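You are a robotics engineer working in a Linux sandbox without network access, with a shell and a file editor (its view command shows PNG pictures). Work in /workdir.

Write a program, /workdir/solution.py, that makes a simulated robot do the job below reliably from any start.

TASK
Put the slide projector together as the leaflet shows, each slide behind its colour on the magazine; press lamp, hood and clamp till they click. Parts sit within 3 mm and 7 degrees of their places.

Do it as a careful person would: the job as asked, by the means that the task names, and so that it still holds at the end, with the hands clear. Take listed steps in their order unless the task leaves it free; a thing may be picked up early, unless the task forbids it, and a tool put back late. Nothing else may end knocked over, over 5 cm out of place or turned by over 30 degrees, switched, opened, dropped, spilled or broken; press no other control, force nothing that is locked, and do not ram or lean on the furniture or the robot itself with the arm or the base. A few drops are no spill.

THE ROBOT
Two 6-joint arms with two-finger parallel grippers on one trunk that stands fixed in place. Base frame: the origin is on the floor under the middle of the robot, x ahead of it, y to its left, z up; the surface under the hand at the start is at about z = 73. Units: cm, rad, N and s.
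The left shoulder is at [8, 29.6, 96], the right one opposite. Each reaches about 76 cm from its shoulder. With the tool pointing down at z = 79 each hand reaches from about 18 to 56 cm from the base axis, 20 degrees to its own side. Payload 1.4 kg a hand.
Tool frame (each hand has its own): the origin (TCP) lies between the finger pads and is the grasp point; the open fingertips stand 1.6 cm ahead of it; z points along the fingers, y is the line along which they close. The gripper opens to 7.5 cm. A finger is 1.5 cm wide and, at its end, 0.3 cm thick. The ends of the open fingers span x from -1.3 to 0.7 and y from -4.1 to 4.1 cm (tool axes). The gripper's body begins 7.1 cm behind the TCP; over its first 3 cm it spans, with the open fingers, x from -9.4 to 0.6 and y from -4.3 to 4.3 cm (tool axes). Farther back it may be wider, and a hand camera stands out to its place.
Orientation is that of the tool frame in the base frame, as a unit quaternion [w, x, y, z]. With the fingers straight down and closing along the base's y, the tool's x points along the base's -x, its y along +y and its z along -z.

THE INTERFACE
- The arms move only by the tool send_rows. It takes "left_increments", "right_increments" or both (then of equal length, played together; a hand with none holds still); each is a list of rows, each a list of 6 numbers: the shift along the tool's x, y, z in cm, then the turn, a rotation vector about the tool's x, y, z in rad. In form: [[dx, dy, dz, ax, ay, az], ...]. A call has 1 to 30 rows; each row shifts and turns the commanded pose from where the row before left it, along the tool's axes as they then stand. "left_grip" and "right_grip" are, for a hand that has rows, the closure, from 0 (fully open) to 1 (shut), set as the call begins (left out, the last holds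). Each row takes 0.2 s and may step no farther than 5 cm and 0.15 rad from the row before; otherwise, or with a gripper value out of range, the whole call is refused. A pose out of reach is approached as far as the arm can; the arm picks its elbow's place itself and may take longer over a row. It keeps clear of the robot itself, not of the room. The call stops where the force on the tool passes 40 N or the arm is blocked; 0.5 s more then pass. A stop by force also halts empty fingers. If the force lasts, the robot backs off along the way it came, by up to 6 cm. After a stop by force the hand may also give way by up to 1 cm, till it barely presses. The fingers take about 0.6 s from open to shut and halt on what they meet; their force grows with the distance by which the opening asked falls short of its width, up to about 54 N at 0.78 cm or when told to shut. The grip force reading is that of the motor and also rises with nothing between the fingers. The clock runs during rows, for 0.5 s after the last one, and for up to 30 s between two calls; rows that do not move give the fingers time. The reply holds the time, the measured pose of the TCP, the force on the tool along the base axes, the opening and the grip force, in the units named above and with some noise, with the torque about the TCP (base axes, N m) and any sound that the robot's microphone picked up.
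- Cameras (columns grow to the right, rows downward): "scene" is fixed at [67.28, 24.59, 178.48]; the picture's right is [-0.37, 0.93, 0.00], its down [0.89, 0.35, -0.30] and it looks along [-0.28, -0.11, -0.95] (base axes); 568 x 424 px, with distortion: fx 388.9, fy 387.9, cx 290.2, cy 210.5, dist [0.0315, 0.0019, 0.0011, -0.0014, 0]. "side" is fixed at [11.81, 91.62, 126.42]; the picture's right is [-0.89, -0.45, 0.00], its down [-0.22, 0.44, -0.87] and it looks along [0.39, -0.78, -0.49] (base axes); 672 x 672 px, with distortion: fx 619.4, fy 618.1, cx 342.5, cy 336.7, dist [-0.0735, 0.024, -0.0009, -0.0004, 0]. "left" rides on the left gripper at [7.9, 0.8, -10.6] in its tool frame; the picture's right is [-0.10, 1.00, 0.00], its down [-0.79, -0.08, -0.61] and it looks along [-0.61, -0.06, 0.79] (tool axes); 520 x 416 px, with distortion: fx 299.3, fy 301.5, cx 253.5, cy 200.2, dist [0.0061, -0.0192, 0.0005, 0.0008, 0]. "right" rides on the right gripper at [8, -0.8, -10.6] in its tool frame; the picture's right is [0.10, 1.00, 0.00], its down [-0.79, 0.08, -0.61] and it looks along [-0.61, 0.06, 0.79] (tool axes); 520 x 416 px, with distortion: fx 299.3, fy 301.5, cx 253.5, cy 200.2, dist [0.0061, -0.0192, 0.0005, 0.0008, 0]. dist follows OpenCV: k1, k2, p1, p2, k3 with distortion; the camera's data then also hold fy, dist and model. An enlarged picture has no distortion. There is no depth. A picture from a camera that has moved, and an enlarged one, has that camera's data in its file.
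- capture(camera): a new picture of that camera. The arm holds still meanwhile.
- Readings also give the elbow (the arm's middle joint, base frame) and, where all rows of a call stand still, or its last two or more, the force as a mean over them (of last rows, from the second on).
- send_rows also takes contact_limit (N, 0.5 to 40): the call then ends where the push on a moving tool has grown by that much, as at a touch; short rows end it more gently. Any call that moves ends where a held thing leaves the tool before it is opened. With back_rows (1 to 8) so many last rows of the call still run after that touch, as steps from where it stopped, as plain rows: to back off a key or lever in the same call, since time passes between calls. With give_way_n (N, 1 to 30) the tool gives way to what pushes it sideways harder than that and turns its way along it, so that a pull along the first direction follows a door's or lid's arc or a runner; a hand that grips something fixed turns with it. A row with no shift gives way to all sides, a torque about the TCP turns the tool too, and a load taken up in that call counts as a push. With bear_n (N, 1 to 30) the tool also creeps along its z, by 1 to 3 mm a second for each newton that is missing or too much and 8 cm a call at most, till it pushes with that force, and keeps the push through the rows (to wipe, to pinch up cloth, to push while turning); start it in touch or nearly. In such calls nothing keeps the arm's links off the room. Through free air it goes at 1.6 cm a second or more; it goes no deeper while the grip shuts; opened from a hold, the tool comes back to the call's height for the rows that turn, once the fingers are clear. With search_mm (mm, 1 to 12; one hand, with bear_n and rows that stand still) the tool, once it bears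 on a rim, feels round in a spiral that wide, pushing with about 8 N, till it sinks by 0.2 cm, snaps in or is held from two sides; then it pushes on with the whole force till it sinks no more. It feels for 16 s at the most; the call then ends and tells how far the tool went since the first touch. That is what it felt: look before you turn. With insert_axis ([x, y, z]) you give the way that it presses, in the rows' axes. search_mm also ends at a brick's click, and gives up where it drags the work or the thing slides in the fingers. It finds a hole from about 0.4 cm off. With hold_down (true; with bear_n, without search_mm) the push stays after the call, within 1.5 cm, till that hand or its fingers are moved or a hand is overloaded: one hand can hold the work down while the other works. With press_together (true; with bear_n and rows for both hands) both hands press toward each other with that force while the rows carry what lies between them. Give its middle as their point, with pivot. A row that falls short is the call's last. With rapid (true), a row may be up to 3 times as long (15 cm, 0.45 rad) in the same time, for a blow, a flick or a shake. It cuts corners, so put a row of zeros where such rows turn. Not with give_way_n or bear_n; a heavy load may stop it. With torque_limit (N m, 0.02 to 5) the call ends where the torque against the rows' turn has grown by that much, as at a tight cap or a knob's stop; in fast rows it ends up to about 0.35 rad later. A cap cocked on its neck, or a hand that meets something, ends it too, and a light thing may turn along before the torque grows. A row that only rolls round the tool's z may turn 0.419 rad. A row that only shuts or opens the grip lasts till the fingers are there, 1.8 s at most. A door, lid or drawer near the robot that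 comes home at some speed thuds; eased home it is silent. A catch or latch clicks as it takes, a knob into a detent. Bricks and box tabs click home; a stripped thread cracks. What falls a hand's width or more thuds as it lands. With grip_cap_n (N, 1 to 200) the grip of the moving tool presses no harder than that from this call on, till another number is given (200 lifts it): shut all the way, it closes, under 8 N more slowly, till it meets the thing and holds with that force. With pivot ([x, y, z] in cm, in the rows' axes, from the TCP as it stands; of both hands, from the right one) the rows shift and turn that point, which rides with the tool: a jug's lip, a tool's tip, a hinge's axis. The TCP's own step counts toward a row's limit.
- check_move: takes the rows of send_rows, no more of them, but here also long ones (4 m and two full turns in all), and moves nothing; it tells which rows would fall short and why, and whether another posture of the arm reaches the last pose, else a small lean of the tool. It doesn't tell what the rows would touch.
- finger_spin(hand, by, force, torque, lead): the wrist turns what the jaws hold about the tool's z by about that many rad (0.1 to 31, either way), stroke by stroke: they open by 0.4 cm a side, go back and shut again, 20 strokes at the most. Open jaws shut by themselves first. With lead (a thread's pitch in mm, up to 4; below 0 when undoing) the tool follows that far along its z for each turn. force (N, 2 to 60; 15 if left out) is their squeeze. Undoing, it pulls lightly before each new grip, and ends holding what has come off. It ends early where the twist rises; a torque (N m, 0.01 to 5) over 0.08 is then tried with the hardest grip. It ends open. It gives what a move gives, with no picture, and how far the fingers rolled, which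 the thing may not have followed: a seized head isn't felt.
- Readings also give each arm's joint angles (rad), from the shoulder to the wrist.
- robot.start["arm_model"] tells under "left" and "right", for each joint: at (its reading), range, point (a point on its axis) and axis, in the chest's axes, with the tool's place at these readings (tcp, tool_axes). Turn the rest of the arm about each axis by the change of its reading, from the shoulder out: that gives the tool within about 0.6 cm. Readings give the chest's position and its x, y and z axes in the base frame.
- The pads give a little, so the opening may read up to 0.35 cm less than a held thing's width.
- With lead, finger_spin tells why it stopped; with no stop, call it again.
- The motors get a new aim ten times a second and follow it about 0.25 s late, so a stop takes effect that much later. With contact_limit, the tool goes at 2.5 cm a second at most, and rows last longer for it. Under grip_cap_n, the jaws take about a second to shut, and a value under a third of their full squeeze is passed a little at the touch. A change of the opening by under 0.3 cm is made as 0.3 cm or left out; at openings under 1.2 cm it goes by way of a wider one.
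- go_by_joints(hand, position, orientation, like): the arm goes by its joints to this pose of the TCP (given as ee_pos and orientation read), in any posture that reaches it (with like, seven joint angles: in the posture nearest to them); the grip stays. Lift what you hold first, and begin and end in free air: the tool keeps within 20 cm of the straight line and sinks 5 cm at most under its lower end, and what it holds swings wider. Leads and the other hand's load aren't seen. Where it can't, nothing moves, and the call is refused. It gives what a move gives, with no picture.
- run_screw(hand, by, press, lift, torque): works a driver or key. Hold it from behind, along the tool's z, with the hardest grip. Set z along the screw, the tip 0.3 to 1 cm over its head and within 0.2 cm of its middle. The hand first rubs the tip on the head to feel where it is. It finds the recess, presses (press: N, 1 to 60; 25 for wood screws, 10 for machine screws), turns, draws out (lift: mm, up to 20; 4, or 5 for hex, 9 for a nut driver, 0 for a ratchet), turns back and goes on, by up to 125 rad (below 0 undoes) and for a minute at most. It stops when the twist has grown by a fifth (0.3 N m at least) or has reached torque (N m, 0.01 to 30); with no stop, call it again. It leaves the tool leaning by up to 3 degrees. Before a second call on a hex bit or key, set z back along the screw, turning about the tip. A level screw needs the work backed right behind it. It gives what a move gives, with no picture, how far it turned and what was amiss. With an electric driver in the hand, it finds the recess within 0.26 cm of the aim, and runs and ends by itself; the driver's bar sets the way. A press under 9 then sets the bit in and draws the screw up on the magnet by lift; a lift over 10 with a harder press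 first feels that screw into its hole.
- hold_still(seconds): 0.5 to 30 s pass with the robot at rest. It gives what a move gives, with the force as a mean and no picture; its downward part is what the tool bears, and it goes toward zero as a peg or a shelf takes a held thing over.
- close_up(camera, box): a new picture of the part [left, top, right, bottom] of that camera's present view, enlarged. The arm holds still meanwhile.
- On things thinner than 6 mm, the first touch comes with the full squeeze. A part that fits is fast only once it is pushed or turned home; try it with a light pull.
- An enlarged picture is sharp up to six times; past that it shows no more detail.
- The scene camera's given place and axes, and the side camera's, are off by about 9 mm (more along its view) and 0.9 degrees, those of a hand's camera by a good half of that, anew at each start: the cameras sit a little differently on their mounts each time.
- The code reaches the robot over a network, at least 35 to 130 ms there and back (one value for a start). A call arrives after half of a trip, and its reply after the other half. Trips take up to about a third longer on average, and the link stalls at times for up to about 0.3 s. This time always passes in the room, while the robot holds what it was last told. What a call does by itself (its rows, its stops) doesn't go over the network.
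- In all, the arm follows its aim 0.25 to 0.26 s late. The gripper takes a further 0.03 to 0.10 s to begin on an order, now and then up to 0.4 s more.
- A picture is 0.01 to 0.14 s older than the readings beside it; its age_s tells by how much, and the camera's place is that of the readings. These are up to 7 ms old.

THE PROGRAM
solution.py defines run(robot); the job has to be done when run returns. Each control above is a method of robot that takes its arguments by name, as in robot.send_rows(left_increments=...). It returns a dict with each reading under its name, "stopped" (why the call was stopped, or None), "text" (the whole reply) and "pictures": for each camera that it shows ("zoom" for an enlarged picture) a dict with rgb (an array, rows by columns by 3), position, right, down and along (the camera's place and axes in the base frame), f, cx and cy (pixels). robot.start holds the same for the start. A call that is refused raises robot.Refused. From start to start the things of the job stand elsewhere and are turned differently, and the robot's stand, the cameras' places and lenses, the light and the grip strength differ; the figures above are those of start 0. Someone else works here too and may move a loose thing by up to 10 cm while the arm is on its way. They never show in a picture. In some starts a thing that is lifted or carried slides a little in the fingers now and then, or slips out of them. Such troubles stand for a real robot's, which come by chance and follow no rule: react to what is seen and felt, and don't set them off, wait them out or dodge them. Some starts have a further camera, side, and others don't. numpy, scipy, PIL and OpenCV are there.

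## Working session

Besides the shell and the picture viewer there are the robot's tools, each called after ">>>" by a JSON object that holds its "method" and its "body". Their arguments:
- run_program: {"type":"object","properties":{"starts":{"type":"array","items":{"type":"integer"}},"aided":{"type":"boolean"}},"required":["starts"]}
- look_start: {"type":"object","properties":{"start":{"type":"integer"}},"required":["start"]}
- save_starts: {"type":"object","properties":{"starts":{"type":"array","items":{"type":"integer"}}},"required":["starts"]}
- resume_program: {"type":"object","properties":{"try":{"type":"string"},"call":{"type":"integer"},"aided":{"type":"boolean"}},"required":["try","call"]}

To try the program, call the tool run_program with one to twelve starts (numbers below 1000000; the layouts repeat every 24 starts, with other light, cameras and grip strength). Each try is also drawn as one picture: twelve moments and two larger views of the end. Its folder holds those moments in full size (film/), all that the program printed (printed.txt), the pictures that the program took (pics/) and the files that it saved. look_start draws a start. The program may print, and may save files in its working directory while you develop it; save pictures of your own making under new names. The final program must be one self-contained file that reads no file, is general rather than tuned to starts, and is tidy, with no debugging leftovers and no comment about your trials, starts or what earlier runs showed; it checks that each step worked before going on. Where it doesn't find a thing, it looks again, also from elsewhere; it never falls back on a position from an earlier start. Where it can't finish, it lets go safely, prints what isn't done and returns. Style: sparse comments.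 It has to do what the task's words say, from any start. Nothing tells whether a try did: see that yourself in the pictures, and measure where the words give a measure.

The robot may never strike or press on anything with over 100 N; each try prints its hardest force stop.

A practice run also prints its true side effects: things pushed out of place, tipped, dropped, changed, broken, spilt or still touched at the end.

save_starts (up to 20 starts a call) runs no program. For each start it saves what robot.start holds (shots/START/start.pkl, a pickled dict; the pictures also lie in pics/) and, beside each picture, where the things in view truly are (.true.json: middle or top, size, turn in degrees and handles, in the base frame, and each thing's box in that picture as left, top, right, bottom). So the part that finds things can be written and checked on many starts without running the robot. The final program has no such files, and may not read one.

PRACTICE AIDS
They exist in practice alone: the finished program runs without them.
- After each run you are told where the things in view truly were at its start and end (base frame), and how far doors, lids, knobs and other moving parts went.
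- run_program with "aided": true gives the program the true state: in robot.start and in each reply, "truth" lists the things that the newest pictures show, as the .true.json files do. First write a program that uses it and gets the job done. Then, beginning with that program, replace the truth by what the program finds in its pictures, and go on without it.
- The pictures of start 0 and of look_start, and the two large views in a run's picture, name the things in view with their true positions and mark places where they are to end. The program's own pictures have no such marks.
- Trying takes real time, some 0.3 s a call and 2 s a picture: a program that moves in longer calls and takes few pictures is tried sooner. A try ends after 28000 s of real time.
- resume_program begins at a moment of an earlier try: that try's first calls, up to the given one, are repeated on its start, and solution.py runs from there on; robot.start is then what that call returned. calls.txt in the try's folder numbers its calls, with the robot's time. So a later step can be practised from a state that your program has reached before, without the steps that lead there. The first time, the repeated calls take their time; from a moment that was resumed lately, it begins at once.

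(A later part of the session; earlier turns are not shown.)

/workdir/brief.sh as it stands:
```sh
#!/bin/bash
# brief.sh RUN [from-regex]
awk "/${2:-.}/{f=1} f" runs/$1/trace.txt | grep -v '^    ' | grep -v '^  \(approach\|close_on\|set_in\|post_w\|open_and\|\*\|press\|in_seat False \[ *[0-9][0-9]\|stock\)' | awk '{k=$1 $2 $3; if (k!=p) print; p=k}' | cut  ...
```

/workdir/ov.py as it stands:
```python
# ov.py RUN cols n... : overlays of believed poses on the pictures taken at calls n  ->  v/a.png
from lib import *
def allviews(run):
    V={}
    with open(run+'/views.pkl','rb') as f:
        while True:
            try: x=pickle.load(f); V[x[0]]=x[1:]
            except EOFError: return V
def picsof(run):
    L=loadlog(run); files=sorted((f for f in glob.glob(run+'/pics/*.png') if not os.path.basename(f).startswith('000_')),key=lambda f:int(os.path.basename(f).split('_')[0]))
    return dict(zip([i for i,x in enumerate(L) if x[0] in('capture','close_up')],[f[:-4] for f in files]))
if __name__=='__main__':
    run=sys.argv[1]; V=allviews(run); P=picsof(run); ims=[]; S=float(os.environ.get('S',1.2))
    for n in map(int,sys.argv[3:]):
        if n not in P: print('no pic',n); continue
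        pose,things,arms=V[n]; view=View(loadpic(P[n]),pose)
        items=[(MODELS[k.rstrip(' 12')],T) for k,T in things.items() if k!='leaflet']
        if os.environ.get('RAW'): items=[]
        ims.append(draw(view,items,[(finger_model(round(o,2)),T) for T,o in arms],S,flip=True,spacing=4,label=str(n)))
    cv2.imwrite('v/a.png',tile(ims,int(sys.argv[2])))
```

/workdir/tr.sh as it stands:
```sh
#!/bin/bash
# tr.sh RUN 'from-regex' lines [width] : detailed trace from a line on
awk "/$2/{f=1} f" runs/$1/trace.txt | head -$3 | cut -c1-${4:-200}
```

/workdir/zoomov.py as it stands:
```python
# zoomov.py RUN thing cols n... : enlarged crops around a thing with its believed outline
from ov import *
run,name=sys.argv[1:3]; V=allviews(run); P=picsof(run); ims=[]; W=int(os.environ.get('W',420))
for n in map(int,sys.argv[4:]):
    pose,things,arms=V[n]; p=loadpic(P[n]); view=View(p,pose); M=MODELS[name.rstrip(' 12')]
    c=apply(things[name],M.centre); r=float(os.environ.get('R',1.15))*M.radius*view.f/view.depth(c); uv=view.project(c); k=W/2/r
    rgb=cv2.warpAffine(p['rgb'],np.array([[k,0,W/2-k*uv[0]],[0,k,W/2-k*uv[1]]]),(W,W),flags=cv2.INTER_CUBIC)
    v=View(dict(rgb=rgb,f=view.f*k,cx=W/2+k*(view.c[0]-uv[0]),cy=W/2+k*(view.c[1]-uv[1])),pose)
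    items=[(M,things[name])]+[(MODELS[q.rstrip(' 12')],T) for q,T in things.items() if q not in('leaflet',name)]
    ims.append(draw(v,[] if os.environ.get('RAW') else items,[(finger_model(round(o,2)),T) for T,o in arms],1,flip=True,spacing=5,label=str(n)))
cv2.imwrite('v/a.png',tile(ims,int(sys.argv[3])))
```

>>> {"method": "run_program", "body": {"starts": [118,114,101,109,110,115,117,119,103,102,107,100]}}

```text
start 118: the program ran to its end; ended at 1372 s after 683 calls; force stops 0; side effects: none; picture: runs/030_start118/film.png
truly, at the start (base frame, cm): slide projector middle [62.5, 2.4, 77.8], turned -97.0 degrees; lamp mirror middle [49.0, 37.5, 76.3], turned -90.0 degrees; condenser middle [48.6, 43.6, 73.7], turned 6.0 degrees; heat filter middle [49.0, 22.5, 76.3], turned -90.0 degrees; condenser middle [61.1, 43.8, 73.8], turned 90.0 degrees; projection lens middle [77.8, -7.6, 75.2], turned 159.0 degrees; slide magazine middle [59.0, -28.3, 75.1], turned -90.0 degrees; green slide middle [49.0, -28.0, 76.3], turned -90.0 degrees; red slide middle [49.0, -19.0, 76.3], turned -90.0 degrees; white slide middle [49.0, -37.0, 76.3], turned -90.0 degrees; blue slide middle [49.0, -31.0, 76.3], turned -90.0 degrees; yellow slide middle [49.0, -25.0, 76.3], turned -90.0 degrees; purple slide middle [49.0, -34.0, 76.3], turned -90.0 degrees; orange slide middle [49.0, -22.0, 76.3], turned -90.0 degrees; projector lamp middle [51.6, 25.5, 74.9], turned 91.0 degrees; lamp hood middle [74.2, 30.6, 78.1], turned 42.0 degrees
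truly, at the end (base frame, cm): slide projector middle [49.5, 2.1, 77.8], turned -89.0 degrees; lamp mirror middle [53.3, 13.2, 79.3], turned -89.0 degrees; condenser middle [53.5, 2.8, 79.3], turned -89.0 degrees; heat filter middle [53.5, 5.0, 79.3], turned -89.0 degrees; condenser middle [53.1, 5.9, 78.5], turned 91.0 degrees; projection lens middle [53.7, -6.8, 79.3], turned -89.0 degrees; slide magazine middle [44.8, 0.3, 77.3], turned -89.0 degrees; green slide middle [44.7, 5.6, 78.9], turned -89.0 degrees; red slide middle [44.7, 4.1, 78.9], turned -89.0 degrees; white slide middle [44.8, 2.6, 78.9], turned -89.0 degrees; blue slide middle [44.8, 1.1, 78.9], turned -89.0 degrees; yellow slide middle [44.8, -0.4, 78.9], turned -89.0 degrees; purple slide middle [44.9, -1.9, 78.9], turned -89.0 degrees; orange slide middle [44.9, -3.4, 78.9], turned -89.0 degrees; projector lamp middle [53.4, 10.3, 79.0], turned -144.0 degrees; lamp hood middle [53.4, 8.0, 80.3], turned -89.0 degrees
the condenser 2 is not where it was
found condenser 2[52.7 49.5 73.8] missing []
shove lens F=3.5 [77.8 -6.7 75.2] to [ 76.4 -14.6  75.2] by 0
found lens[ 76.6 -13.7  75. ] missing []
The projector is put together.
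cpu 103 calls 683

start 114: the program ran to its end; ended at 1510 s after 731 calls; force stops 0; side effects: none; picture: runs/030_start114/film.png
truly, at the start (base frame, cm): slide projector middle [54.3, 16.0, 77.8], turned -92.0 degrees; lamp mirror middle [45.3, 51.1, 76.3], turned -87.0 degrees; condenser middle [59.8, 40.7, 76.3], turned 156.0 degrees; heat filter middle [46.0, 36.2, 76.3], turned -87.0 degrees; condenser middle [55.2, 58.7, 73.7], turned -128.0 degrees; projection lens middle [67.2, -3.8, 76.0], turned 114.0 degrees; slide magazine middle [52.6, -11.9, 75.1], turned -96.0 degrees; green slide middle [42.7, -10.6, 76.3], turned -96.0 degrees; red slide middle [43.6, -1.6, 76.3], turned -96.0 degrees; white slide middle [41.8, -19.5, 76.3], turned -96.0 degrees; blue slide middle [42.4, -13.6, 76.3], turned -96.0 degrees; yellow slide middle [43.0, -7.6, 76.3], turned -96.0 degrees; purple slide middle [42.1, -16.6, 76.3], turned -96.0 degrees; orange slide middle [43.3, -4.6, 76.3], turned -96.0 degrees; projector lamp middle [52.0, 35.1, 74.9], turned -16.0 degrees; lamp hood middle [70.4, 46.1, 78.1], turned 103.0 degrees
truly, at the end (base frame, cm): slide projector middle [46.1, 14.9, 77.8], turned -93.0 degrees; lamp mirror middle [50.6, 25.7, 79.3], turned -92.0 degrees; condenser middle [50.3, 19.7, 79.3], turned 87.0 degrees; heat filter middle [50.2, 17.5, 79.3], turned -93.0 degrees; condenser middle [50.1, 15.3, 79.3], turned 87.0 degrees; projection lens middle [49.6, 5.8, 79.3], turned -93.0 degrees; slide magazine middle [41.2, 13.4, 77.3], turned -92.0 degrees; green slide middle [41.4, 18.6, 78.9], turned -92.0 degrees; red slide middle [41.4, 17.1, 78.9], turned -92.0 degrees; white slide middle [41.3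, 15.7, 78.9], turned -92.0 degrees; blue slide middle [41.3, 14.1, 78.9], turned -92.0 degrees; yellow slide middle [41.2, 12.6, 78.9], turned -92.0 degrees; purple slide middle [41.2, 11.2, 78.9], turned -92.0 degrees; orange slide middle [41.1, 9.6, 78.9], turned -92.0 degrees; projector lamp middle [50.4, 22.8, 79.0], turned -150.0 degrees; lamp hood middle [50.3, 20.5, 80.3], turned -93.0 degrees
shove hood F=5.5 [71.4 45.4 78.1] to [62.6 46.1 78.1] by -13
found hood[71.1 45.5 78.1] missing []
shove hood F=5.5 [71.1 45.5 78.1] to [63.2 42.9 78.1] by -15
found hood[71.  45.3 78.1] missing []
shove hood F=5.5 [71.1 45.4 78.1] to [62.4 46.  78.1] by -14
found hood[70.9 45.4 78.1] missing []
shove hood F=5.5 [71.  45.4 78.1] to [62.9 41.7 78.1] by 13
found hood[70.8 45.3 78.1] missing []
found missing []
The projector is put together.
cpu 133 calls 731

start 101: the program ran to its end; ended at 1491 s after 764 calls; force stops 0; side effects: none; picture: runs/030_start101/film.png
truly, at the start (base frame, cm): slide projector middle [59.3, 7.2, 77.8], turned -89.0 degrees; lamp mirror middle [49.0, 42.5, 76.3], turned -90.0 degrees; condenser middle [56.6, 34.1, 76.3], turned -4.0 degrees; heat filter middle [49.0, 27.5, 76.3], turned -90.0 degrees; condenser middle [49.2, 49.8, 73.7], turned -56.0 degrees; projection lens middle [67.8, -17.7, 76.3], turned -91.0 degrees; slide magazine middle [57.8, -21.8, 75.1], turned -91.0 degrees; green slide middle [47.8, -21.4, 76.3], turned -91.0 degrees; red slide middle [47.9, -12.4, 76.3], turned -91.0 degrees; white slide middle [47.7, -30.4, 76.3], turned -91.0 degrees; blue slide middle [47.8, -24.4, 76.3], turned -91.0 degrees; yellow slide middle [47.8, -18.4, 76.3], turned -91.0 degrees; purple slide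 middle [47.7, -27.4, 76.3], turned -91.0 degrees; orange slide middle [47.9, -15.4, 76.3], turned -91.0 degrees; projector lamp middle [56.0, 26.9, 74.9], turned 98.0 degrees; lamp hood middle [76.1, 38.3, 78.0], turned -128.0 degrees
truly, at the end (base frame, cm): slide projector middle [51.5, 5.2, 77.8], turned -87.0 degrees; lamp mirror middle [54.9, 16.3, 79.3], turned -87.0 degrees; condenser middle [55.3, 10.4, 79.3], turned -87.0 degrees; heat filter middle [55.4, 8.2, 79.3], turned -87.0 degrees; condenser middle [55.5, 6.0, 79.3], turned 93.0 degrees; projection lens middle [55.9, -3.5, 79.3], turned -87.0 degrees; slide magazine middle [46.8, 3.1, 77.3], turned -87.0 degrees; green slide middle [46.6, 8.4, 78.9], turned -87.0 degrees; red slide middle [46.7, 6.9, 78.9], turned -87.0 degrees; white slide middle [46.7, 5.4, 78.9], turned -87.0 degrees; blue slide middle [46.8, 3.9, 78.9], turned -87.0 degrees; yellow slide middle [46.9, 2.4, 78.9], turned -87.0 degrees; purple slide middle [47.0, 0.9, 78.9], turned -87.0 degrees; orange slide middle [47.1, -0.6, 78.9], turned -87.0 degrees; projector lamp middle [55.1, 13.5, 79.0], turned 170.0 degrees; lamp hood middle [55.2, 11.2, 80.3], turned -87.0 degrees
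the projector is not where it was
found projector[58.3  5.4 77.8] missing []
shove hood F=5.5 [75.9 38.  78. ] to [72.1 46.3 78. ] by -11
found hood[76.3 38.7 78. ] missing []
shove hood F=5.5 [76.3 38.7 78. ] to [69.6 32.1 78. ] by 10
found hood[76.1 38.5 77.9] missing []
The projector is put together.
cpu 122 calls 764

start 109: the program ran to its end; ended at 1313 s after 637 calls; force stops 0; side effects: none; picture: runs/030_start109/film.png
truly, at the start (base frame, cm): slide projector middle [54.8, 0.6, 77.8], turned 24.0 degrees; lamp mirror middle [44.0, 37.5, 76.3], turned -90.0 degrees; condenser middle [46.3, 40.4, 76.3], turned -93.0 degrees; heat filter middle [44.0, 22.5, 76.3], turned -90.0 degrees; condenser middle [49.5, 31.8, 76.3], turned -103.0 degrees; projection lens middle [64.5, -10.1, 75.2], turned -7.0 degrees; slide magazine middle [54.0, -28.3, 75.1], turned -90.0 degrees; green slide middle [44.0, -28.0, 76.3], turned -90.0 degrees; red slide middle [44.0, -19.0, 76.3], turned -90.0 degrees; white slide middle [44.0, -37.0, 76.3], turned -90.0 degrees; blue slide middle [44.0, -31.0, 76.3], turned -90.0 degrees; yellow slide middle [44.0, -25.0, 76.3], turned -90.0 degrees; purple slide middle [44.0, -34.0, 76.3], turned -90.0 degrees; orange slide middle [44.0, -22.0, 76.3], turned -90.0 degrees; projector lamp middle [58.5, 14.4, 74.1], turned -31.0 degrees; lamp hood middle [65.7, 23.1, 78.1], turned 2.0 degrees
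truly, at the end (base frame, cm): slide projector middle [48.6, -2.6, 77.8], turned 22.0 degrees; lamp mirror middle [36.9, -3.1, 79.3], turned 22.0 degrees; condenser middle [42.5, -0.8, 79.3], turned -158.0 degrees; heat filter middle [44.5, 0.0, 79.3], turned -158.0 degrees; condenser middle [46.5, 0.8, 79.3], turned -157.0 degrees; projection lens middle [55.4, 4.4, 79.3], turned 22.0 degrees; slide magazine middle [52.0, -6.4, 77.3], turned 22.0 degrees; green slide middle [47.1, -8.4, 78.9], turned 22.0 degrees; red slide middle [48.5, -7.8, 78.9], turned 22.0 degrees; white slide middle [49.9, -7.3, 78.9], turned 22.0 degrees; blue slide middle [51.3, -6.7, 78.9], turned 22.0 degrees; yellow slide middle [52.7, -6.2, 78.9], turned 23.0 degrees; purple slide middle [54.1, -5.5, 78.9], turned 22.0 degrees; orange slide middle [55.4, -5.0, 78.9], turned 22.0 degrees; projector lamp middle [39.6, -2.0, 79.0], turned 122.0 degrees; lamp hood middle [41.7, -1.1, 80.3], turned 22.0 degrees
The projector is put together.
cpu 110 calls 637

start 110: the program ran to its end; ended at 1172 s after 541 calls; force stops 1, the hardest at 40 N; side effects: none; picture: runs/030_start110/film.png
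truly, at the start (base frame, cm): slide projector middle [54.0, 0.5, 77.8], turned -4.0 degrees; lamp mirror middle [44.4, 40.1, 76.3], turned -90.0 degrees; condenser middle [43.8, 37.4, 75.8], turned -102.0 degrees; heat filter middle [44.3, 25.0, 76.3], turned -90.0 degrees; condenser middle [53.6, 39.1, 76.3], turned -60.0 degrees; projection lens middle [64.9, -17.8, 76.0], turned -164.0 degrees; slide magazine middle [52.8, -27.8, 75.1], turned -91.0 degrees; green slide middle [42.8, -27.4, 76.3], turned -91.0 degrees; red slide middle [42.9, -18.4, 76.3], turned -91.0 degrees; white slide middle [42.7, -36.4, 76.3], turned -91.0 degrees; blue slide middle [42.8, -30.4, 76.3], turned -91.0 degrees; yellow slide middle [42.9, -24.4, 76.3], turned -91.0 degrees; purple slide middle [42.8, -33.4, 76.3], turned -91.0 degrees; orange slide middle [42.9, -21.4, 76.3], turned -91.0 degrees; projector lamp middle [46.3, 21.7, 74.9], turned -135.0 degrees; lamp hood middle [61.0, 22.0, 78.1], turned -130.0 degrees
truly, at the end (base frame, cm): slide projector middle [50.3, -2.5, 77.8], turned -5.0 degrees; lamp mirror middle [39.7, 2.5, 79.3], turned -5.0 degrees; condenser middle [50.0, 1.5, 79.3], turned 175.0 degrees; heat filter middle [47.9, 1.8, 79.3], turned -5.0 degrees; condenser middle [45.7, 1.9, 79.3], turned -5.0 degrees; projection lens middle [59.5, 0.7, 79.3], turned -5.0 degrees; slide magazine middle [52.8, -27.8, 75.1], turned -91.0 degrees; green slide middle [42.8, -27.4, 76.3], turned -91.0 degrees; red slide middle [42.9, -18.4, 76.3], turned -91.0 degrees; white slide middle [42.7, -36.4, 76.3], turned -91.0 degrees; blue slide middle [42.8, -30.4, 76.3], turned -91.0 degrees; yellow slide middle [42.9, -24.4, 76.3], turned -91.0 degrees;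 purple slide middle [42.8, -33.4, 76.3], turned -91.0 degrees; orange slide middle [42.9, -21.4, 76.3], turned -91.0 degrees; projector lamp middle [42.6, 2.2, 79.0], turned -116.0 degrees; lamp hood middle [44.8, 2.0, 80.3], turned -5.0 degrees
the fingers met something at the hood
found missing []
no click clamp
no click clamp
the right arm was held up
found missing []
the clamp is not where it was
found clamp[55.9 -3.1 77.8] missing []
the clamp is nowhere to be seen
Not done: clamp, magazine, red, orange, yellow, green, blue, purple, white
cpu 114 calls 541

start 115: the program ran to its end; ended at 1144 s after 596 calls; force stops 0; side effects: none; picture: runs/030_start115/film.png
truly, at the start (base frame, cm): slide projector middle [47.8, 4.4, 77.8], turned -95.0 degrees; lamp mirror middle [34.0, 42.5, 76.3], turned -90.0 degrees; condenser middle [56.4, 45.3, 76.3], turned -140.0 degrees; heat filter middle [34.0, 27.5, 76.3], turned -90.0 degrees; condenser middle [41.3, 46.5, 75.5], turned 88.0 degrees; projection lens middle [54.0, -19.1, 76.3], turned -90.0 degrees; slide magazine middle [44.0, -23.3, 75.1], turned -90.0 degrees; green slide middle [34.0, -23.0, 76.3], turned -90.0 degrees; red slide middle [34.0, -14.0, 76.3], turned -90.0 degrees; white slide middle [34.0, -32.0, 76.3], turned -90.0 degrees; blue slide middle [34.0, -26.0, 76.3], turned -90.0 degrees; yellow slide middle [34.0, -20.0, 76.3], turned -90.0 degrees; purple slide middle [34.0, -29.0, 76.3], turned -90.0 degrees; orange slide middle [34.0, -17.0, 76.3], turned -90.0 degrees; projector lamp middle [51.8, 19.2, 74.1], turned 75.0 degrees; lamp hood middle [61.6, 34.6, 77.9], turned 172.0 degrees
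truly, at the end (base frame, cm): slide projector middle [47.8, 4.4, 77.8], turned -95.0 degrees; lamp mirror middle [52.6, 15.1, 79.3], turned -95.0 degrees; condenser middle [52.2, 9.0, 79.3], turned -95.0 degrees; heat filter middle [52.0, 6.9, 79.3], turned -95.0 degrees; condenser middle [51.8, 4.7, 79.3], turned 85.0 degrees; projection lens middle [50.9, -4.9, 79.3], turned -95.0 degrees; slide magazine middle [42.8, 3.1, 77.3], turned -95.0 degrees; green slide middle [43.3, 8.4, 78.9], turned -95.0 degrees; red slide middle [43.2, 6.9, 78.9], turned -95.0 degrees; white slide middle [43.0, 5.4, 78.9], turned -95.0 degrees; blue slide middle [42.9, 3.9, 78.9], turned -95.0 degrees; yellow slide middle [42.8, 2.4, 78.9], turned -95.0 degrees; purple slide middle [42.6, 0.9, 78.9], turned -95.0 degrees; orange slide middle [42.5, -0.6, 78.9], turned -95.0 degrees; projector lamp middle [52.4, 12.2, 79.0], turned 27.0 degrees; lamp hood middle [52.2, 9.9, 80.3], turned -95.0 degrees
The projector is put together.
cpu 95 calls 596

start 117: the program ran to its end; ended at 1515 s after 732 calls; force stops 0; side effects: none; picture: runs/030_start117/film.png
truly, at the start (base frame, cm): slide projector middle [51.2, 1.1, 77.8], turned -97.0 degrees; lamp mirror middle [39.9, 38.4, 76.3], turned -94.0 degrees; condenser middle [46.2, 37.9, 76.3], turned -6.0 degrees; heat filter middle [38.8, 23.4, 76.3], turned -94.0 degrees; condenser middle [46.6, 27.6, 76.3], turned 137.0 degrees; projection lens middle [58.0, -23.7, 76.3], turned -90.0 degrees; slide magazine middle [48.1, -27.9, 75.1], turned -90.0 degrees; green slide middle [38.1, -27.7, 76.3], turned -90.0 degrees; red slide middle [38.1, -18.7, 76.3], turned -90.0 degrees; white slide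 middle [38.1, -36.7, 76.3], turned -90.0 degrees; blue slide middle [38.1, -30.7, 76.3], turned -90.0 degrees; yellow slide middle [38.1, -24.7, 76.3], turned -90.0 degrees; purple slide middle [38.1, -33.7, 76.3], turned -90.0 degrees; orange slide middle [38.1, -21.7, 76.3], turned -90.0 degrees; projector lamp middle [54.3, 23.9, 74.9], turned 124.0 degrees; lamp hood middle [62.0, 28.5, 78.1], turned -103.0 degrees
truly, at the end (base frame, cm): slide projector middle [44.3, 0.9, 77.8], turned -92.0 degrees; lamp mirror middle [48.7, 11.7, 79.3], turned -92.0 degrees; condenser middle [48.3, 1.3, 79.3], turned -92.0 degrees; heat filter middle [48.4, 3.5, 79.3], turned -92.0 degrees; condenser middle [48.5, 5.7, 79.3], turned 88.0 degrees; projection lens middle [47.9, -8.3, 79.3], turned -92.0 degrees; slide magazine middle [39.5, -0.8, 77.3], turned -92.0 degrees; green slide middle [39.7, 4.5, 78.9], turned -92.0 degrees; red slide middle [39.6, 3.0, 78.9], turned -92.0 degrees; white slide middle [39.6, 1.5, 78.9], turned -92.0 degrees; blue slide middle [39.5, 0.0, 78.9], turned -92.0 degrees; yellow slide middle [39.4, -1.5, 78.9], turned -92.0 degrees; purple slide middle [39.4, -3.0, 78.9], turned -92.0 degrees; orange slide middle [39.4, -4.5, 78.9], turned -92.0 degrees; projector lamp middle [48.6, 8.8, 79.0], turned 161.0 degrees; lamp hood middle [48.5, 6.5, 80.3], turned -93.0 degrees
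shove hood F=0.0 [62.2 28.1 78.2] to [57.  20.3 78.2] by -18
found hood[59.1 18.5 78. ] missing []
no click hood
no click hood
The projector is put together.
cpu 103 calls 732

start 119: the program did not end by itself; ended at 9 s after 9 calls; force stops 0; side effects: none; picture: runs/030_start119/film.png
truly, at the start (base frame, cm): slide projector middle [55.0, 11.3, 77.8], turned -172.0 degrees; lamp mirror middle [44.7, 46.3, 76.3], turned -93.0 degrees; condenser middle [58.2, 37.1, 76.3], turned -164.0 degrees; heat filter middle [44.0, 31.3, 76.3], turned -93.0 degrees; condenser middle [54.0, 48.8, 76.3], turned 52.0 degrees; projection lens middle [64.2, -12.6, 76.3], turned -92.0 degrees; slide magazine middle [54.1, -16.4, 75.1], turned -92.0 degrees; green slide middle [44.1, -15.7, 76.3], turned -92.0 degrees; red slide middle [44.5, -6.7, 76.3], turned -92.0 degrees; white slide middle [43.8, -24.7, 76.3], turned -92.0 degrees; blue slide middle [44.0, -18.7, 76.3], turned -92.0 degrees; yellow slide middle [44.2, -12.7, 76.3], turned -92.0 degrees; purple slide middle [43.9, -21.7, 76.3], turned -92.0 degrees; orange slide middle [44.4, -9.7, 76.3], turned -92.0 degrees; projector lamp middle [54.1, 33.3, 76.8], turned -93.0 degrees; lamp hood middle [66.4, 38.0, 78.1], turned 93.0 degrees
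truly, at the end (base frame, cm): slide projector middle [55.0, 11.3, 77.8], turned -172.0 degrees; lamp mirror middle [44.7, 46.3, 76.3], turned -93.0 degrees; condenser middle [58.2, 37.1, 76.3], turned -164.0 degrees; heat filter middle [44.0, 31.3, 76.3], turned -93.0 degrees; condenser middle [54.0, 48.8, 76.3], turned 52.0 degrees; projection lens middle [64.2, -12.6, 76.3], turned -92.0 degrees; slide magazine middle [54.1, -16.4, 75.1], turned -92.0 degrees; green slide middle [44.1, -15.7, 76.3], turned -92.0 degrees; red slide middle [44.5, -6.7, 76.3], turned -92.0 degrees; white slide middle [43.8, -24.7, 76.3], turned -92.0 degrees; blue slide middle [44.0, -18.7, 76.3], turned -92.0 degrees; yellow slide middle [44.2, -12.7, 76.3], turned -92.0 degrees; purple slide middle [43.9, -21.7, 76.3], turned -92.0 degrees; orange slide middle [44.4, -9.7, 76.3], turned -92.0 degrees; projector lamp middle [54.1, 33.3, 76.8], turned -93.0 degrees; lamp hood middle [66.4, 38.0, 78.1], turned 93.0 degrees

start 103: the program ran to its end; ended at 1241 s after 632 calls; force stops 0; side effects: none; picture: runs/030_start103/film.png
truly, at the start (base frame, cm): slide projector middle [55.7, 4.2, 77.8], turned -29.0 degrees; lamp mirror middle [45.1, 42.4, 76.3], turned -92.0 degrees; condenser middle [55.6, 42.6, 76.3], turned -33.0 degrees; heat filter middle [44.5, 27.4, 76.3], turned -92.0 degrees; condenser middle [53.0, 36.5, 76.3], turned -115.0 degrees; projection lens middle [63.6, -18.9, 76.3], turned -89.0 degrees; slide magazine middle [54.5, -20.7, 75.1], turned 89.0 degrees; green slide middle [43.7, -23.1, 76.3], turned -89.0 degrees; red slide middle [43.6, -14.1, 76.3], turned -89.0 degrees; white slide middle [43.9, -32.1, 76.3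], turned -89.0 degrees; blue slide middle [43.8, -26.1, 76.3], turned -89.0 degrees; yellow slide middle [43.7, -20.1, 76.3], turned -89.0 degrees; purple slide middle [43.8, -29.1, 76.3], turned -89.0 degrees; orange slide middle [43.7, -17.1, 76.3], turned -89.0 degrees; projector lamp middle [50.1, 29.5, 74.9], turned 33.0 degrees; lamp hood middle [69.3, 36.7, 78.1], turned -28.0 degrees
truly, at the end (base frame, cm): slide projector middle [49.1, 6.8, 77.8], turned -29.0 degrees; lamp mirror middle [41.4, 15.6, 79.3], turned -29.0 degrees; condenser middle [50.5, 10.6, 79.3], turned -29.0 degrees; heat filter middle [48.5, 11.6, 79.3], turned -29.0 degrees; condenser middle [46.6, 12.7, 79.3], turned 151.0 degrees; projection lens middle [58.8, 5.9, 79.3], turned -29.0 degrees; slide magazine middle [48.4, 1.8, 77.3], turned -29.0 degrees; green slide middle [43.8, 4.3, 78.9], turned -29.0 degrees; red slide middle [45.1, 3.6, 78.9], turned -29.0 degrees; white slide middle [46.4, 2.9, 78.9], turned -29.0 degrees; blue slide middle [47.7, 2.2, 78.9], turned -28.0 degrees; yellow slide middle [49.0, 1.4, 78.9], turned -29.0 degrees; purple slide middle [50.4, 0.7, 78.9], turned -29.0 degrees; orange slide middle [51.7, 0.0, 78.9], turned -29.0 degrees; projector lamp middle [43.9, 14.2, 79.0], turned 112.0 degrees; lamp hood middle [45.9, 13.1, 80.3], turned -29.0 degrees
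the projector is not where it was
found projector[48.2  6.7 77.8] missing []
The projector is put together.
cpu 100 calls 632

start 102: the program ran to its end; ended at 1597 s after 745 calls; force stops 0; side effects: none; picture: runs/030_start102/film.png
truly, at the start (base frame, cm): slide projector middle [54.8, 7.5, 77.8], turned 162.0 degrees; lamp mirror middle [43.4, 43.1, 76.3], turned -93.0 degrees; condenser middle [57.4, 35.5, 76.3], turned 164.0 degrees; heat filter middle [42.5, 28.1, 76.3], turned -93.0 degrees; condenser middle [54.1, 48.8, 73.8], turned 87.0 degrees; projection lens middle [64.4, -18.4, 76.3], turned -90.0 degrees; slide magazine middle [56.0, -22.1, 75.1], turned -103.0 degrees; green slide middle [44.4, -22.5, 76.3], turned -90.0 degrees; red slide middle [44.4, -13.5, 76.3], turned -90.0 degrees; white slide middle [44.5, -31.5, 76.3], turned -90.0 degrees; blue slide middle [44.5, -25.5, 76.3], turned -90.0 degrees; yellow slide middle [44.4, -19.5, 76.3], turned -90.0 degrees; purple slide middle [44.5, -28.5, 76.3], turned -90.0 degrees; orange slide middle [44.4, -16.5, 76.3], turned -90.0 degrees; projector lamp middle [58.1, 24.7, 74.9], turned 71.0 degrees; lamp hood middle [66.7, 36.9, 78.1], turned -125.0 degrees
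truly, at the end (base frame, cm): slide projector middle [48.5, 5.9, 77.8], turned 162.0 degrees; lamp mirror middle [57.7, -1.3, 79.3], turned 162.0 degrees; condenser middle [52.0, 0.5, 79.3], turned 162.0 degrees; heat filter middle [49.9, 1.2, 79.3], turned 162.0 degrees; condenser middle [47.8, 1.9, 79.3], turned 162.0 degrees; projection lens middle [38.7, 4.9, 79.3], turned 162.0 degrees; slide magazine middle [48.3, 11.0, 77.3], turned 161.0 degrees; green slide middle [53.2, 9.3, 78.9], turned -19.0 degrees; red slide middle [51.9, 9.8, 78.9], turned 161.0 degrees; white slide middle [50.4, 10.2, 78.9], turned -19.0 degrees; blue slide middle [49.0, 10.7, 78.9], turned -19.0 degrees; yellow slide middle [47.6, 11.2, 78.9], turned -19.0 degrees; purple slide middle [46.2, 11.6, 78.9], turned -19.0 degrees; orange slide middle [44.7, 12.2, 78.9], turned 162.0 degrees; projector lamp middle [54.9, -0.4, 79.0], turned -140.0 degrees; lamp hood middle [52.8, 0.3, 80.3], turned 162.0 degrees
the white slipped out of the fingers
found white[ 60.6 -33.2  73.2] missing []
the white has moved
The projector is put together.
cpu 152 calls 745

start 107: the program did not end by itself; ended at 9 s after 10 calls; force stops 0; side effects: none; picture: runs/030_start107/film.png
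truly, at the start (base frame, cm): slide projector middle [51.0, 4.7, 77.8], turned 174.0 degrees; lamp mirror middle [38.7, 38.9, 76.3], turned -92.0 degrees; condenser middle [48.3, 32.3, 76.3], turned -74.0 degrees; heat filter middle [38.3, 23.9, 76.3], turned -92.0 degrees; condenser middle [47.0, 37.6, 76.3], turned -113.0 degrees; projection lens middle [57.5, -23.3, 76.3], turned -91.0 degrees; slide magazine middle [47.4, -27.4, 75.1], turned -91.0 degrees; green slide middle [37.4, -26.9, 76.3], turned -91.0 degrees; red slide middle [37.6, -17.9, 76.3], turned -91.0 degrees; white slide middle [37.3, -35.9, 76.3], turned -91.0 degrees; blue slide middle [37.4, -29.9, 76.3], turned -91.0 degrees; yellow slide middle [37.5, -23.9, 76.3], turned -91.0 degrees; purple slide middle [37.3, -32.9, 76.3], turned -91.0 degrees; orange slide middle [37.5, -20.9, 76.3], turned -91.0 degrees; projector lamp middle [50.4, 22.4, 74.9], turned 106.0 degrees; lamp hood middle [64.5, 30.7, 78.1], turned 163.0 degrees
truly, at the end (base frame, cm): slide projector middle [51.0, 4.7, 77.8], turned 174.0 degrees; lamp mirror middle [38.7, 38.9, 76.3], turned -92.0 degrees; condenser middle [48.3, 32.3, 76.3], turned -74.0 degrees; heat filter middle [38.3, 23.9, 76.3], turned -92.0 degrees; condenser middle [47.0, 37.6, 76.3], turned -113.0 degrees; projection lens middle [57.5, -23.3, 76.3], turned -91.0 degrees; slide magazine middle [47.4, -27.4, 75.1], turned -91.0 degrees; green slide middle [37.4, -26.9, 76.3], turned -91.0 degrees; red slide middle [37.6, -17.9, 76.3], turned -91.0 degrees; white slide middle [37.3, -35.9, 76.3], turned -91.0 degrees; blue slide middle [37.4, -29.9, 76.3], turned -91.0 degrees; yellow slide middle [37.5, -23.9, 76.3], turned -91.0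 degrees; purple slide middle [37.3, -32.9, 76.3], turned -91.0 degrees; orange slide middle [37.5, -20.9, 76.3], turned -91.0 degrees; projector lamp middle [50.4, 22.4, 74.9], turned 106.0 degrees; lamp hood middle [64.5, 30.7, 78.1], turned 163.0 degrees

start 100: the program ran to its end; ended at 1344 s after 657 calls; force stops 0; side effects: none; picture: runs/030_start100/film.png
truly, at the start (base frame, cm): slide projector middle [54.0, 6.6, 77.8], turned -88.0 degrees; lamp mirror middle [43.4, 42.6, 76.3], turned -94.0 degrees; condenser middle [46.7, 38.8, 76.3], turned -88.0 degrees; heat filter middle [42.4, 27.6, 76.3], turned -94.0 degrees; condenser middle [54.2, 42.0, 76.3], turned -27.0 degrees; projection lens middle [66.7, -13.3, 75.8], turned 155.0 degrees; slide magazine middle [52.6, -22.5, 75.1], turned -88.0 degrees; green slide middle [42.6, -22.5, 76.3], turned -88.0 degrees; red slide middle [42.4, -13.5, 76.3], turned -88.0 degrees; white slide middle [42.8, -31.5, 76.3], turned -88.0 degrees; blue slide middle [42.7, -25.5, 76.3], turned -88.0 degrees; yellow slide middle [42.5, -19.5, 76.3], turned -88.0 degrees; purple slide middle [42.8, -28.5, 76.3], turned -88.0 degrees; orange slide middle [42.4, -16.5, 76.3], turned -88.0 degrees; projector lamp middle [49.5, 25.1, 74.9], turned 33.0 degrees; lamp hood middle [65.3, 35.2, 78.1], turned 71.0 degrees
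truly, at the end (base frame, cm): slide projector middle [45.5, 4.4, 77.8], turned -86.0 degrees; lamp mirror middle [48.7, 15.6, 79.3], turned -86.0 degrees; condenser middle [49.1, 9.7, 79.3], turned -86.0 degrees; heat filter middle [49.3, 7.5, 79.3], turned -87.0 degrees; condenser middle [49.5, 5.3, 79.3], turned -87.0 degrees; projection lens middle [50.0, -4.2, 79.3], turned -86.0 degrees; slide magazine middle [40.8, 2.4, 77.3], turned -87.0 degrees; green slide middle [40.5, 7.6, 78.9], turned -87.0 degrees; red slide middle [40.6, 6.1, 78.9], turned -87.0 degrees; white slide middle [40.7, 4.6, 78.9], turned -87.0 degrees; blue slide middle [40.7, 3.1, 78.9], turned -87.0 degrees; yellow slide middle [40.8, 1.6, 78.9], turned -87.0 degrees; purple slide middle [40.9, 0.1, 78.9], turned -87.0 degrees; orange slide middle [41.0, -1.4, 78.9], turned -87.0 degrees; projector lamp middle [48.9, 12.8, 79.0], turned -166.0 degrees; lamp hood middle [49.1, 10.5, 80.3], turned -86.0 degrees
no click hood
no click hood
The projector is put together.
cpu 90 calls 657
```

```bash
cd /workdir
cat > ok.py <<'EOF'
EOF
./brief.sh 030_start118 | sed -n '/== mirror/,/== lens/p'; cat runs/030_start119/printed.txt | tail -3; tail -3 runs/030_start119/calls.txt; dmesg 2>/dev/null | tail -3; cat /sys/fs/cgroup/memory.events /sys/fs/cgroup/memory.max 2>/dev/null
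```

```text
 == mirror (call 111, t=241.2)
  plan_pick L g=412 w=0.60 cost=0.18 skew=0 tilts 15>15  0.3s
  plan_place L g=0 w=0.53 cost=0.02 skew=0 tilts 0>15  0.1s
  in_seat True [0.06 0.   1.87] [-11.06   3.98   6.3 ]
 == condenser 1 (call 137, t=287.1)
  plan_pick L g=1213 w=5.00 cost=2.48 skew=0 tilts 42>45  0.3s
  plan_place L g=0 w=4.92 cost=0.94 skew=0 tilts 0>45  0.2s
  in_seat True [0.15 0.03 2.18] [-4.86  4.04  6.33]
 == condenser 2 (call 209, t=479.0)
  plan_pick L g=1905 w=5.00 cost=3.00 skew=0 tilts 29>60  0.2s
the condenser 2 is not where it was
found condenser 2[52.7 49.5 73.8] missing []
  plan_pick L g=3127 w=5.00 cost=2.51 skew=0 tilts 23>67  0.2s
  plan_place L g=0 w=4.94 cost=1.11 skew=0 tilts 0>65  0.2s
  in_seat True [ 0.02 -0.03  0.48] [-0.58  4.    6.27]
 == filter (call 258, t=578.6)
  plan_pick L g=222 w=0.40 cost=0.23 skew=0 tilts 23>22  0.4s
  plan_place L g=0 w=0.34 cost=0.05 skew=0 tilts 0>23  0.3s
  in_seat True [ 0.04 -0.    1.37] [-2.76  4.02  6.3 ]
 == hood (call 284, t=623.6)
  plan_pick L g=8 w=2.90 cost=2.43 skew=0 tilts 60>60  0.1s
  plan_place L g=0 w=2.98 cost=0.99 skew=0 tilts 0>60  0.0s
  in_seat True [0.   0.15 0.19] [-5.69  3.99  3.15]
  clicked True
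  in_seat True [0.06 0.16 0.29] [-5.65  3.94  3.16]
 == lens (call 335, t=730.1)
7 8.6 s close_up
8 8.7 s close_up
9 8.9 s close_up
```

```bash
cd /workdir && ./tr.sh 030_start118 '== condenser 1' 125 190 | sed 's/  */ /g' | grep -v 'feel left' | sed 's/ d=[0-9.,]*;//g' | cut -c1-170
```

```text
 == condenser 1 (call 137, t=287.1)
 in_seat False [37.47 -5.47 86.5 ] [-41.56 12.23 0.83]
 plan_pick L g=1213 w=5.00 cost=2.48 skew=0 tilts 42>45 0.3s
 approach (call 137)
 plan_pick L g=1213 w=5.00 cost=2.48 skew=0 tilts 42>45 0.2s
 #138 t=291.5 l n=13 [57.34, 42.4, 85.69] F[2.9, 0.6, 0.0] op=5.9/0.1 
 #139 t=293.7 l n=8 [55.67, 41.65, 81.05] F[-3.2, -1.2, 0.8] op=7.49/0.0 
 @140 l optics tr 0.86/179/c0 *condenser 0.56/244/c2 d=0.08,0.1
 plan_pick L g=1213 w=5.00 cost=1.98 skew=0 tilts 42>45 0.2s
 close_on (call 140)
 #141 t=296.2 l n=8 [57.3, 42.57, 85.67] F[1.6, 0.4, -0.8] op=5.83/0.1 
 #142 t=300.8 l n=20 [58.06, 42.73, 77.89] F[0.0, -0.1, -0.5] op=5.83/0.0 
 @143 l optics tr 0.83/360/c0 hood? 0.46/64/c1 *condenser 0.44/207/c1 d=0.04,0.1
 #144 t=305.8 l n=21 [59.11, 43.03, 75.32] F[-0.4, -0.5, -0.2] op=5.83/0.1 
 #145 t=307.4 l n=2 [59.11, 43.03, 75.31] F[0.4, -0.2, 0.0] op=4.92/28.7 
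 #146 t=308.5 l n=3 [58.75, 43.01, 76.92] F[-0.4, -0.5, -1.2] op=4.92/27.7 
 #147 t=310.7 l n=8 [58.45, 42.92, 85.04] F[-0.9, -1.3, -1.3] op=4.92/27.8 
 @148 l optics tr 0.86/187/c0 hood 0.67/97/c1 *condenser 0.56/165/c0 d=0.05,0.5
 plan_place L g=0 w=4.92 cost=0.94 skew=0 tilts 0>45 0.2s
 set_in (call 148)
 #149 t=316.7 l n=25 [53.27, 8.32, 89.15] F[-1.7, 0.2, -0.8] op=4.9/27.5 
 post_witness (call 149)
 @150 l projector 0.52/900/c1 *condenser 0.55/115/c3 d=0.51,5.7
 @151 r projector 0.66/399/c0 optics tr 0.61/264/c0 hood 0.58/58/c0 condenser 0.51/81/c0 *condenser 0.53/237/c1 d=0.18,4.2
 #152 t=318.9 l n=5 [53.15, 7.31, 85.15] F[-0.5, 0.0, 0.7] op=4.9/27.9 
 #153 t=322.4 l n=15 [53.07, 7.27, 83.82] F[-0.1, -0.3, -1.1] op=4.9/28.2 
 @154 l projector 0.47/892/c1 *condenser 0.59/102/c1 d=0.05,1.2
 @155 r projector 0.61/414/c0 optics tr 0.61/227/c0 hood 0.64/51/c0 condenser 0.52/64/c0 *condenser 0.55/187/c2 d=0.12,0.7
 #156 t=326.6 l n=15 [53.46, 7.08, 83.26] F[-0.6, 0.2, 1.2] op=4.9/27.6 
 #157 t=330.5 l n=17 [53.39, 7.2, 83.13] F[0.7, -0.9, 4.5] op=4.9/27.9 
 bear [ 0.3 -0.1 -0.14] [ 0. -1.7 -0.3]
 #158 t=334.9 l n=19 [53.46, 6.98, 83.2] F[-1.7, 1.2, 3.5] op=4.9/27.7 
 #159 t=338.9 l n=17 [53.43, 7.12, 83.16] F[1.5, 0.5, 4.1] op=4.9/27.8 
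 bear [ 0.34 -0.19 -0.06] [-0.1 -1.8 -0.5]
 #160 t=343.5 l n=20 [53.16, 7.44, 83.87] F[0.0, -0.3, -0.7] op=4.9/28.4 
 @161 l projector 0.46/887/c0 *condenser 0.52/135/c1 d=0.02,0.4
 @162 r projector 0.61/409/c0 optics tr 0.62/228/c0 hood 0.65/54/c0 condenser 0.52/70/c0 *condenser 0.51/189/c2 d=0.05,0.6
 #163 t=347.4 l n=14 [53.01, 7.37, 83.75] F[-1.3, 0.5, -1.4] op=4.9/28.3 
 #164 t=350.7 l n=14 [53.19, 7.34, 84.09] F[0.5, 0.0, -0.2] op=4.9/28.0 
 #165 t=354.1 l n=14 [53.08, 7.29, 84.0] F[-0.6, 0.2, 0.1] op=4.9/28.0 
 #166 t=357.6 l n=15 [53.56, 7.19, 83.32] F[1.4, 0.4, 1.5] op=4.9/27.8 
 #167 t=361.6 l n=17 [53.43, 7.29, 83.15] F[-1.0, -0.1, 4.4] op=4.9/27.7 
 bear [ 0.33 -0.02 -0.19] [-0. -1.4 -0.1]
 #168 t=365.9 l n=19 [53.55, 6.86, 83.21] F[-1.9, 0.9, 2.2] op=4.9/27.8 
 #169 t=369.9 l n=17 [53.46, 7.16, 83.14] F[0.3, -0.9, 4.4] op=4.9/27.2 
 bear [ 0.37 -0.15 -0.1 ] [-0.2 -1.8 -0.4]
 #170 t=374.4 l n=20 [53.23, 7.33, 83.94] F[-1.5, 0.8, -0.6] op=4.9/28.0 
 @171 l projector 0.46/900/c0 *condenser 0.50/137/c0 d=0.01,0.2
 @172 r projector 0.61/416/c0 optics tr 0.61/235/c0 hood 0.63/55/c0 condenser 0.52/72/c0 *condenser 0.52/196/c1 d=0.05,0.3
 #173 t=378.5 l n=15 [53.67, 7.08, 83.28] F[-1.1, -0.6, 0.3] op=4.9/27.8 
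 #174 t=382.4 l n=17 [53.59, 7.19, 83.19] F[0.3, -0.9, 3.2] op=4.9/27.8 
 bear [ 0.4 -0.08 -0.1 ] [ 0.2 -1.6 -0.4]
 #175 t=386.8 l n=19 [53.64, 6.96, 83.24] F[-0.3, -0.5, 2.6] op=4.9/27.6 
 #176 t=390.8 l n=17 [53.61, 7.19, 83.18] F[0.1, 0.4, 4.0] op=4.9/27.9 
 bear [ 0.42 -0.09 -0.09] [ 0. -1.7 -0.3]
 #177 t=395.3 l n=20 [53.06, 7.46, 83.94] F[-2.6, -0.9, -0.2] op=4.9/28.0 
 @178 l projector 0.46/900/c0 *condenser 0.49/137/c0 d=0.01,0.2
 @179 r projector 0.61/407/c0 optics tr 0.64/230/c0 hood 0.66/51/c0 condenser 0.53/68/c0 *condenser 0.49/197/c1 d=0.02,0.3
 #180 t=399.2 l n=14 [53.1, 7.28, 84.14] F[0.2, 0.5, -0.7] op=4.9/28.0 
 #181 t=402.5 l n=14 [52.96, 7.36, 84.04] F[0.3, 0.8, -0.3] op=4.9/27.6 
 #182 t=406.3 l n=16 [53.4, 7.04, 83.23] F[-1.6, -0.6, 1.1] op=4.9/27.7 
 #183 t=410.3 l n=17 [53.31, 7.16, 83.18] F[1.2, -0.7, 2.2] op=4.9/27.6 
 bear [ 0.34 -0.2 -0.07] [-0. -1.9 -0.2]
 #184 t=414.6 l n=19 [53.52, 7.11, 83.21] F[-2.7, 0.4, 3.0] op=4.9/28.2 
 #185 t=418.6 l n=17 [53.33, 7.28, 83.16] F[-0.2, -0.4, 3.8] op=4.9/28.1 
 bear [ 0.37 -0.09 -0.08] [ 0.2 -1.6 -0.3]
 #186 t=423.1 l n=20 [53.1, 7.57, 83.95] F[0.3, -0.6, 0.2] op=4.9/27.4 
 @187 l projector 0.49/880/c0 *condenser 0.52/136/c0 d=0.01,0.2
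 @188 r projector 0.61/405/c0 optics tr 0.62/229/c0 hood 0.68/51/c0 condenser 0.52/71/c0 *condenser 0.50/194/c1 d=0.03,0.2
 #189 t=427.0 l n=14 [53.15, 7.41, 84.32] F[0.3, 0.5, -0.1] op=4.9/27.9 
 #190 t=430.7 l n=16 [53.45, 7.13, 83.28] F[-1.3, 0.9, 1.0] op=4.9/27.5 
 #191 t=434.7 l n=17 [53.35, 7.29, 83.15] F[-0.5, -1.3, 3.2] op=4.9/28.0 
 bear [ 0.28 -0.13 -0.15] [-0.1 -1.4 -0.3]
 #192 t=439.1 l n=19 [53.57, 7.1, 83.21] F[-0.5, 1.1, 2.0] op=4.9/28.0 
 #193 t=443.0 l n=17 [53.39, 7.34, 83.15] F[0.2, 0.4, 3.8] op=4.9/27.4 
 bear [ 0.32 -0.09 -0.09] [-0.3 -1.6 -0.3]
 #194 t=447.6 l n=20 [53.16, 7.13, 84.2] F[0.0, -0.9, -0.1] op=4.9/27.7 
 @195 l projector 0.47/880/c0 *condenser 0.47/115/c0 d=0.01,0.1
 @196 r projector 0.61/419/c0 optics tr 0.62/229/c0 hood 0.62/54/c0 condenser 0.52/73/c0 *condenser 0.50/204/c1 d=0.02,0.2
 #197 t=451.4 l n=14 [53.11, 7.16, 84.08] F[-0.5, -0.5, -0.4] op=4.9/27.7 
 #198 t=455.2 l n=16 [53.41, 6.92, 83.26] F[-1.7, 0.2, 2.0] op=4.9/28.0 
 #199 t=459.2 l n=17 [53.36, 7.02, 83.17] F[0.6, 0.5, 3.4] op=4.9/27.8 
 bear [ 0.3 -0.14 -0.11] [ 0.1 -1.5 -0.4]
 #200 t=463.5 l n=19 [53.25, 6.85, 82.4] F[0.0, -0.9, -0.4] op=4.9/28.6 
 #201 t=467.5 l n=17 [52.9, 6.82, 81.08] F[1.0, -1.8, 0.2] op=4.9/27.9 
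 bear [-0.14 -0.35 -1.34] [ 1.3 -0.1 -0. ]
 open_and_leave (call 201)
 #202 t=468.6 l n=3 [52.93, 6.66, 81.21] F[0.0, -1.0, -0.2] op=4.9/27.8 
 #203 t=469.8 l n=2 [52.97, 6.69, 81.19] F[-0.8, -0.3, 0.4] op=5.59/0.0 
 #204 t=473.3 l n=15 [52.98, 7.21, 82.89] F[-1.7, -0.1, 0.7] op=5.59/0.0 
 #205 t=474.7 l n=4 [52.91, 8.41, 85.65] F[-0.3, -0.7, -0.2] op=5.59/0.0 
 @206 l projector 0.49/900/c0 *condenser 0.43/159/c4 d=0.19,2.3
 @207 r projector 0.59/409/c0 optics tr 0.61/240/c0 condenser 0.51/80/c0 hood 0.69/51/c0 *condenser!! 0.19/179/c2 d=0.00,0.0
 #208 t=479.0 l n=16 [48.46, 4.11, 86.83] F[0.0, 0.1, 1.0] op=7.49/0.1 
 @209 l projector 0.49/701/c0 optics tr 0.64/108/c0 *condenser!! 0.13/173/c2 d=0.00,0.0
 in_seat True [0.15 0.03 2.18] [-4.86 4.04 6.33]
 == condenser 2 (call 209, t=479.0)
 in_seat False [41.13 -5.52 89.04] [-41.5 -0.3 0.76]
 plan_pick L g=1905 w=5.00 cost=3.00 skew=0 tilts 29>60 0.2s
 approach (call 209)
 plan_pick L g=1905 w=5.00 cost=3.00 skew=0 tilts 29>60 0.2s
 #210 t=483.7 l n=16 [48.29, 45.87, 85.15] F[4.1, 2.0, -0.5] op=5.83/0.1 
 @211 l optics tr 0.67/257/c1 *condenser!! 0.20/241/c2 d=0.00,0.0
 #212 t=486.9 l n=12 [50.94, 38.01, 80.61] F[2.1, 0.4, -0.6] op=7.49/0.0 
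 @213 l optics tr 0.76/431/c0 *condenser 0.59/238/c1 d=0.07,0.1
 plan_pick L g=1905 w=5.00 cost=2.54 skew=0 tilts 29>60 0.2s
 close_on (call 213)
 #214 t=490.3 l n=12 [48.34, 46.05, 85.39] F[2.2, 1.6, -0.2] op=5.9/0.0 
 #215 t=495.1 l n=20 [47.89, 44.89, 77.51] F[-2.5, -2.2, 0.4] op=5.9/0.1 
 @216 l optics tr 0.68/261/c0 *condenser!! 0.07/243/c3 d=0.00,0.0
the condenser 2 is not where it was
 #217 t=499.3 l n=17 [14.52, 60.0, 100.83] F[0.5, 0.0, 1.6] op=5.9/0.0 
 #218 t=504.9 r n=25 [13.57, -60.91, 101.29] F[0.4, -1.5, 1.1] op=7.49/0.0 
```

```bash
cd /workdir && export OMP_NUM_THREADS=1 && W=470 R=1.6 python zoomov.py runs/030_start118 'condenser 1' 3 154 155 196 206 207 209; sed -n '/^class Fit/,/^def fit/p' src/see.py
```

```text
class Fit:
    """A pose, the share of its edges that the picture bears out, and what the picture alone tells about it."""

    def __init__(self, pose, support=0.0, count=0, info=np.zeros((6, 6)), pull=np.zeros(6), cost=0.0):
        self.pose, self.support, self.count, self.info, self.pull, self.cost = pose, support, count, info, pull, cost
        self.merit, self.colour = support - 0.004 * cost, 0.0
        self.good = count >= 25 and support > 0.39 + 6 / count and cost < 30
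        self.fair = self.good or (count >= 25 and support > 0.31 + 5 / count and cost < 8)


def difference(T, start):
    return np.concatenate([T[:3, 3] - start[:3, 3], rotvec(T[:3, :3] @ start[:3, :3].T)])


def settle(view, edges, now, T, prior, width):
    """One robust step from the pose now toward the nearest edges, narrowing as it goes."""
    P, uv, normal = edges.place(view, now)
    J, offset, delta = jacobian(view, P, normal, now[:3, 3]), difference(now, T), np.zeros(6)
    place, height = peaks(edges.profiles(view, uv, normal, int(2.5 * width) + 1), 4)
    weight = edges.weight * min(0.5, 60 / edges.weight.sum())
    for width in np.geomspace(width, 1.0, 7):
        found, trust = nearest(place, height, J @ delta, width)
        w = weight * trust / width
        info = (J.T * w) @ J
        delta = np.linalg.solve(info + prior, (J.T * w) @ found - prior @ offset)
    support = edges.weight @ nearest(place, height, J @ delta, 1.3)[1] / edges.weight.sum()
    pull = prior @ (offset + delta)
    return Fit(moved(now, delta), support, len(J), info, pull, pull @ (offset + delta))


def fit(view, model, T, cov, others=(), riders=(), start=None, spacing=4.0):
```

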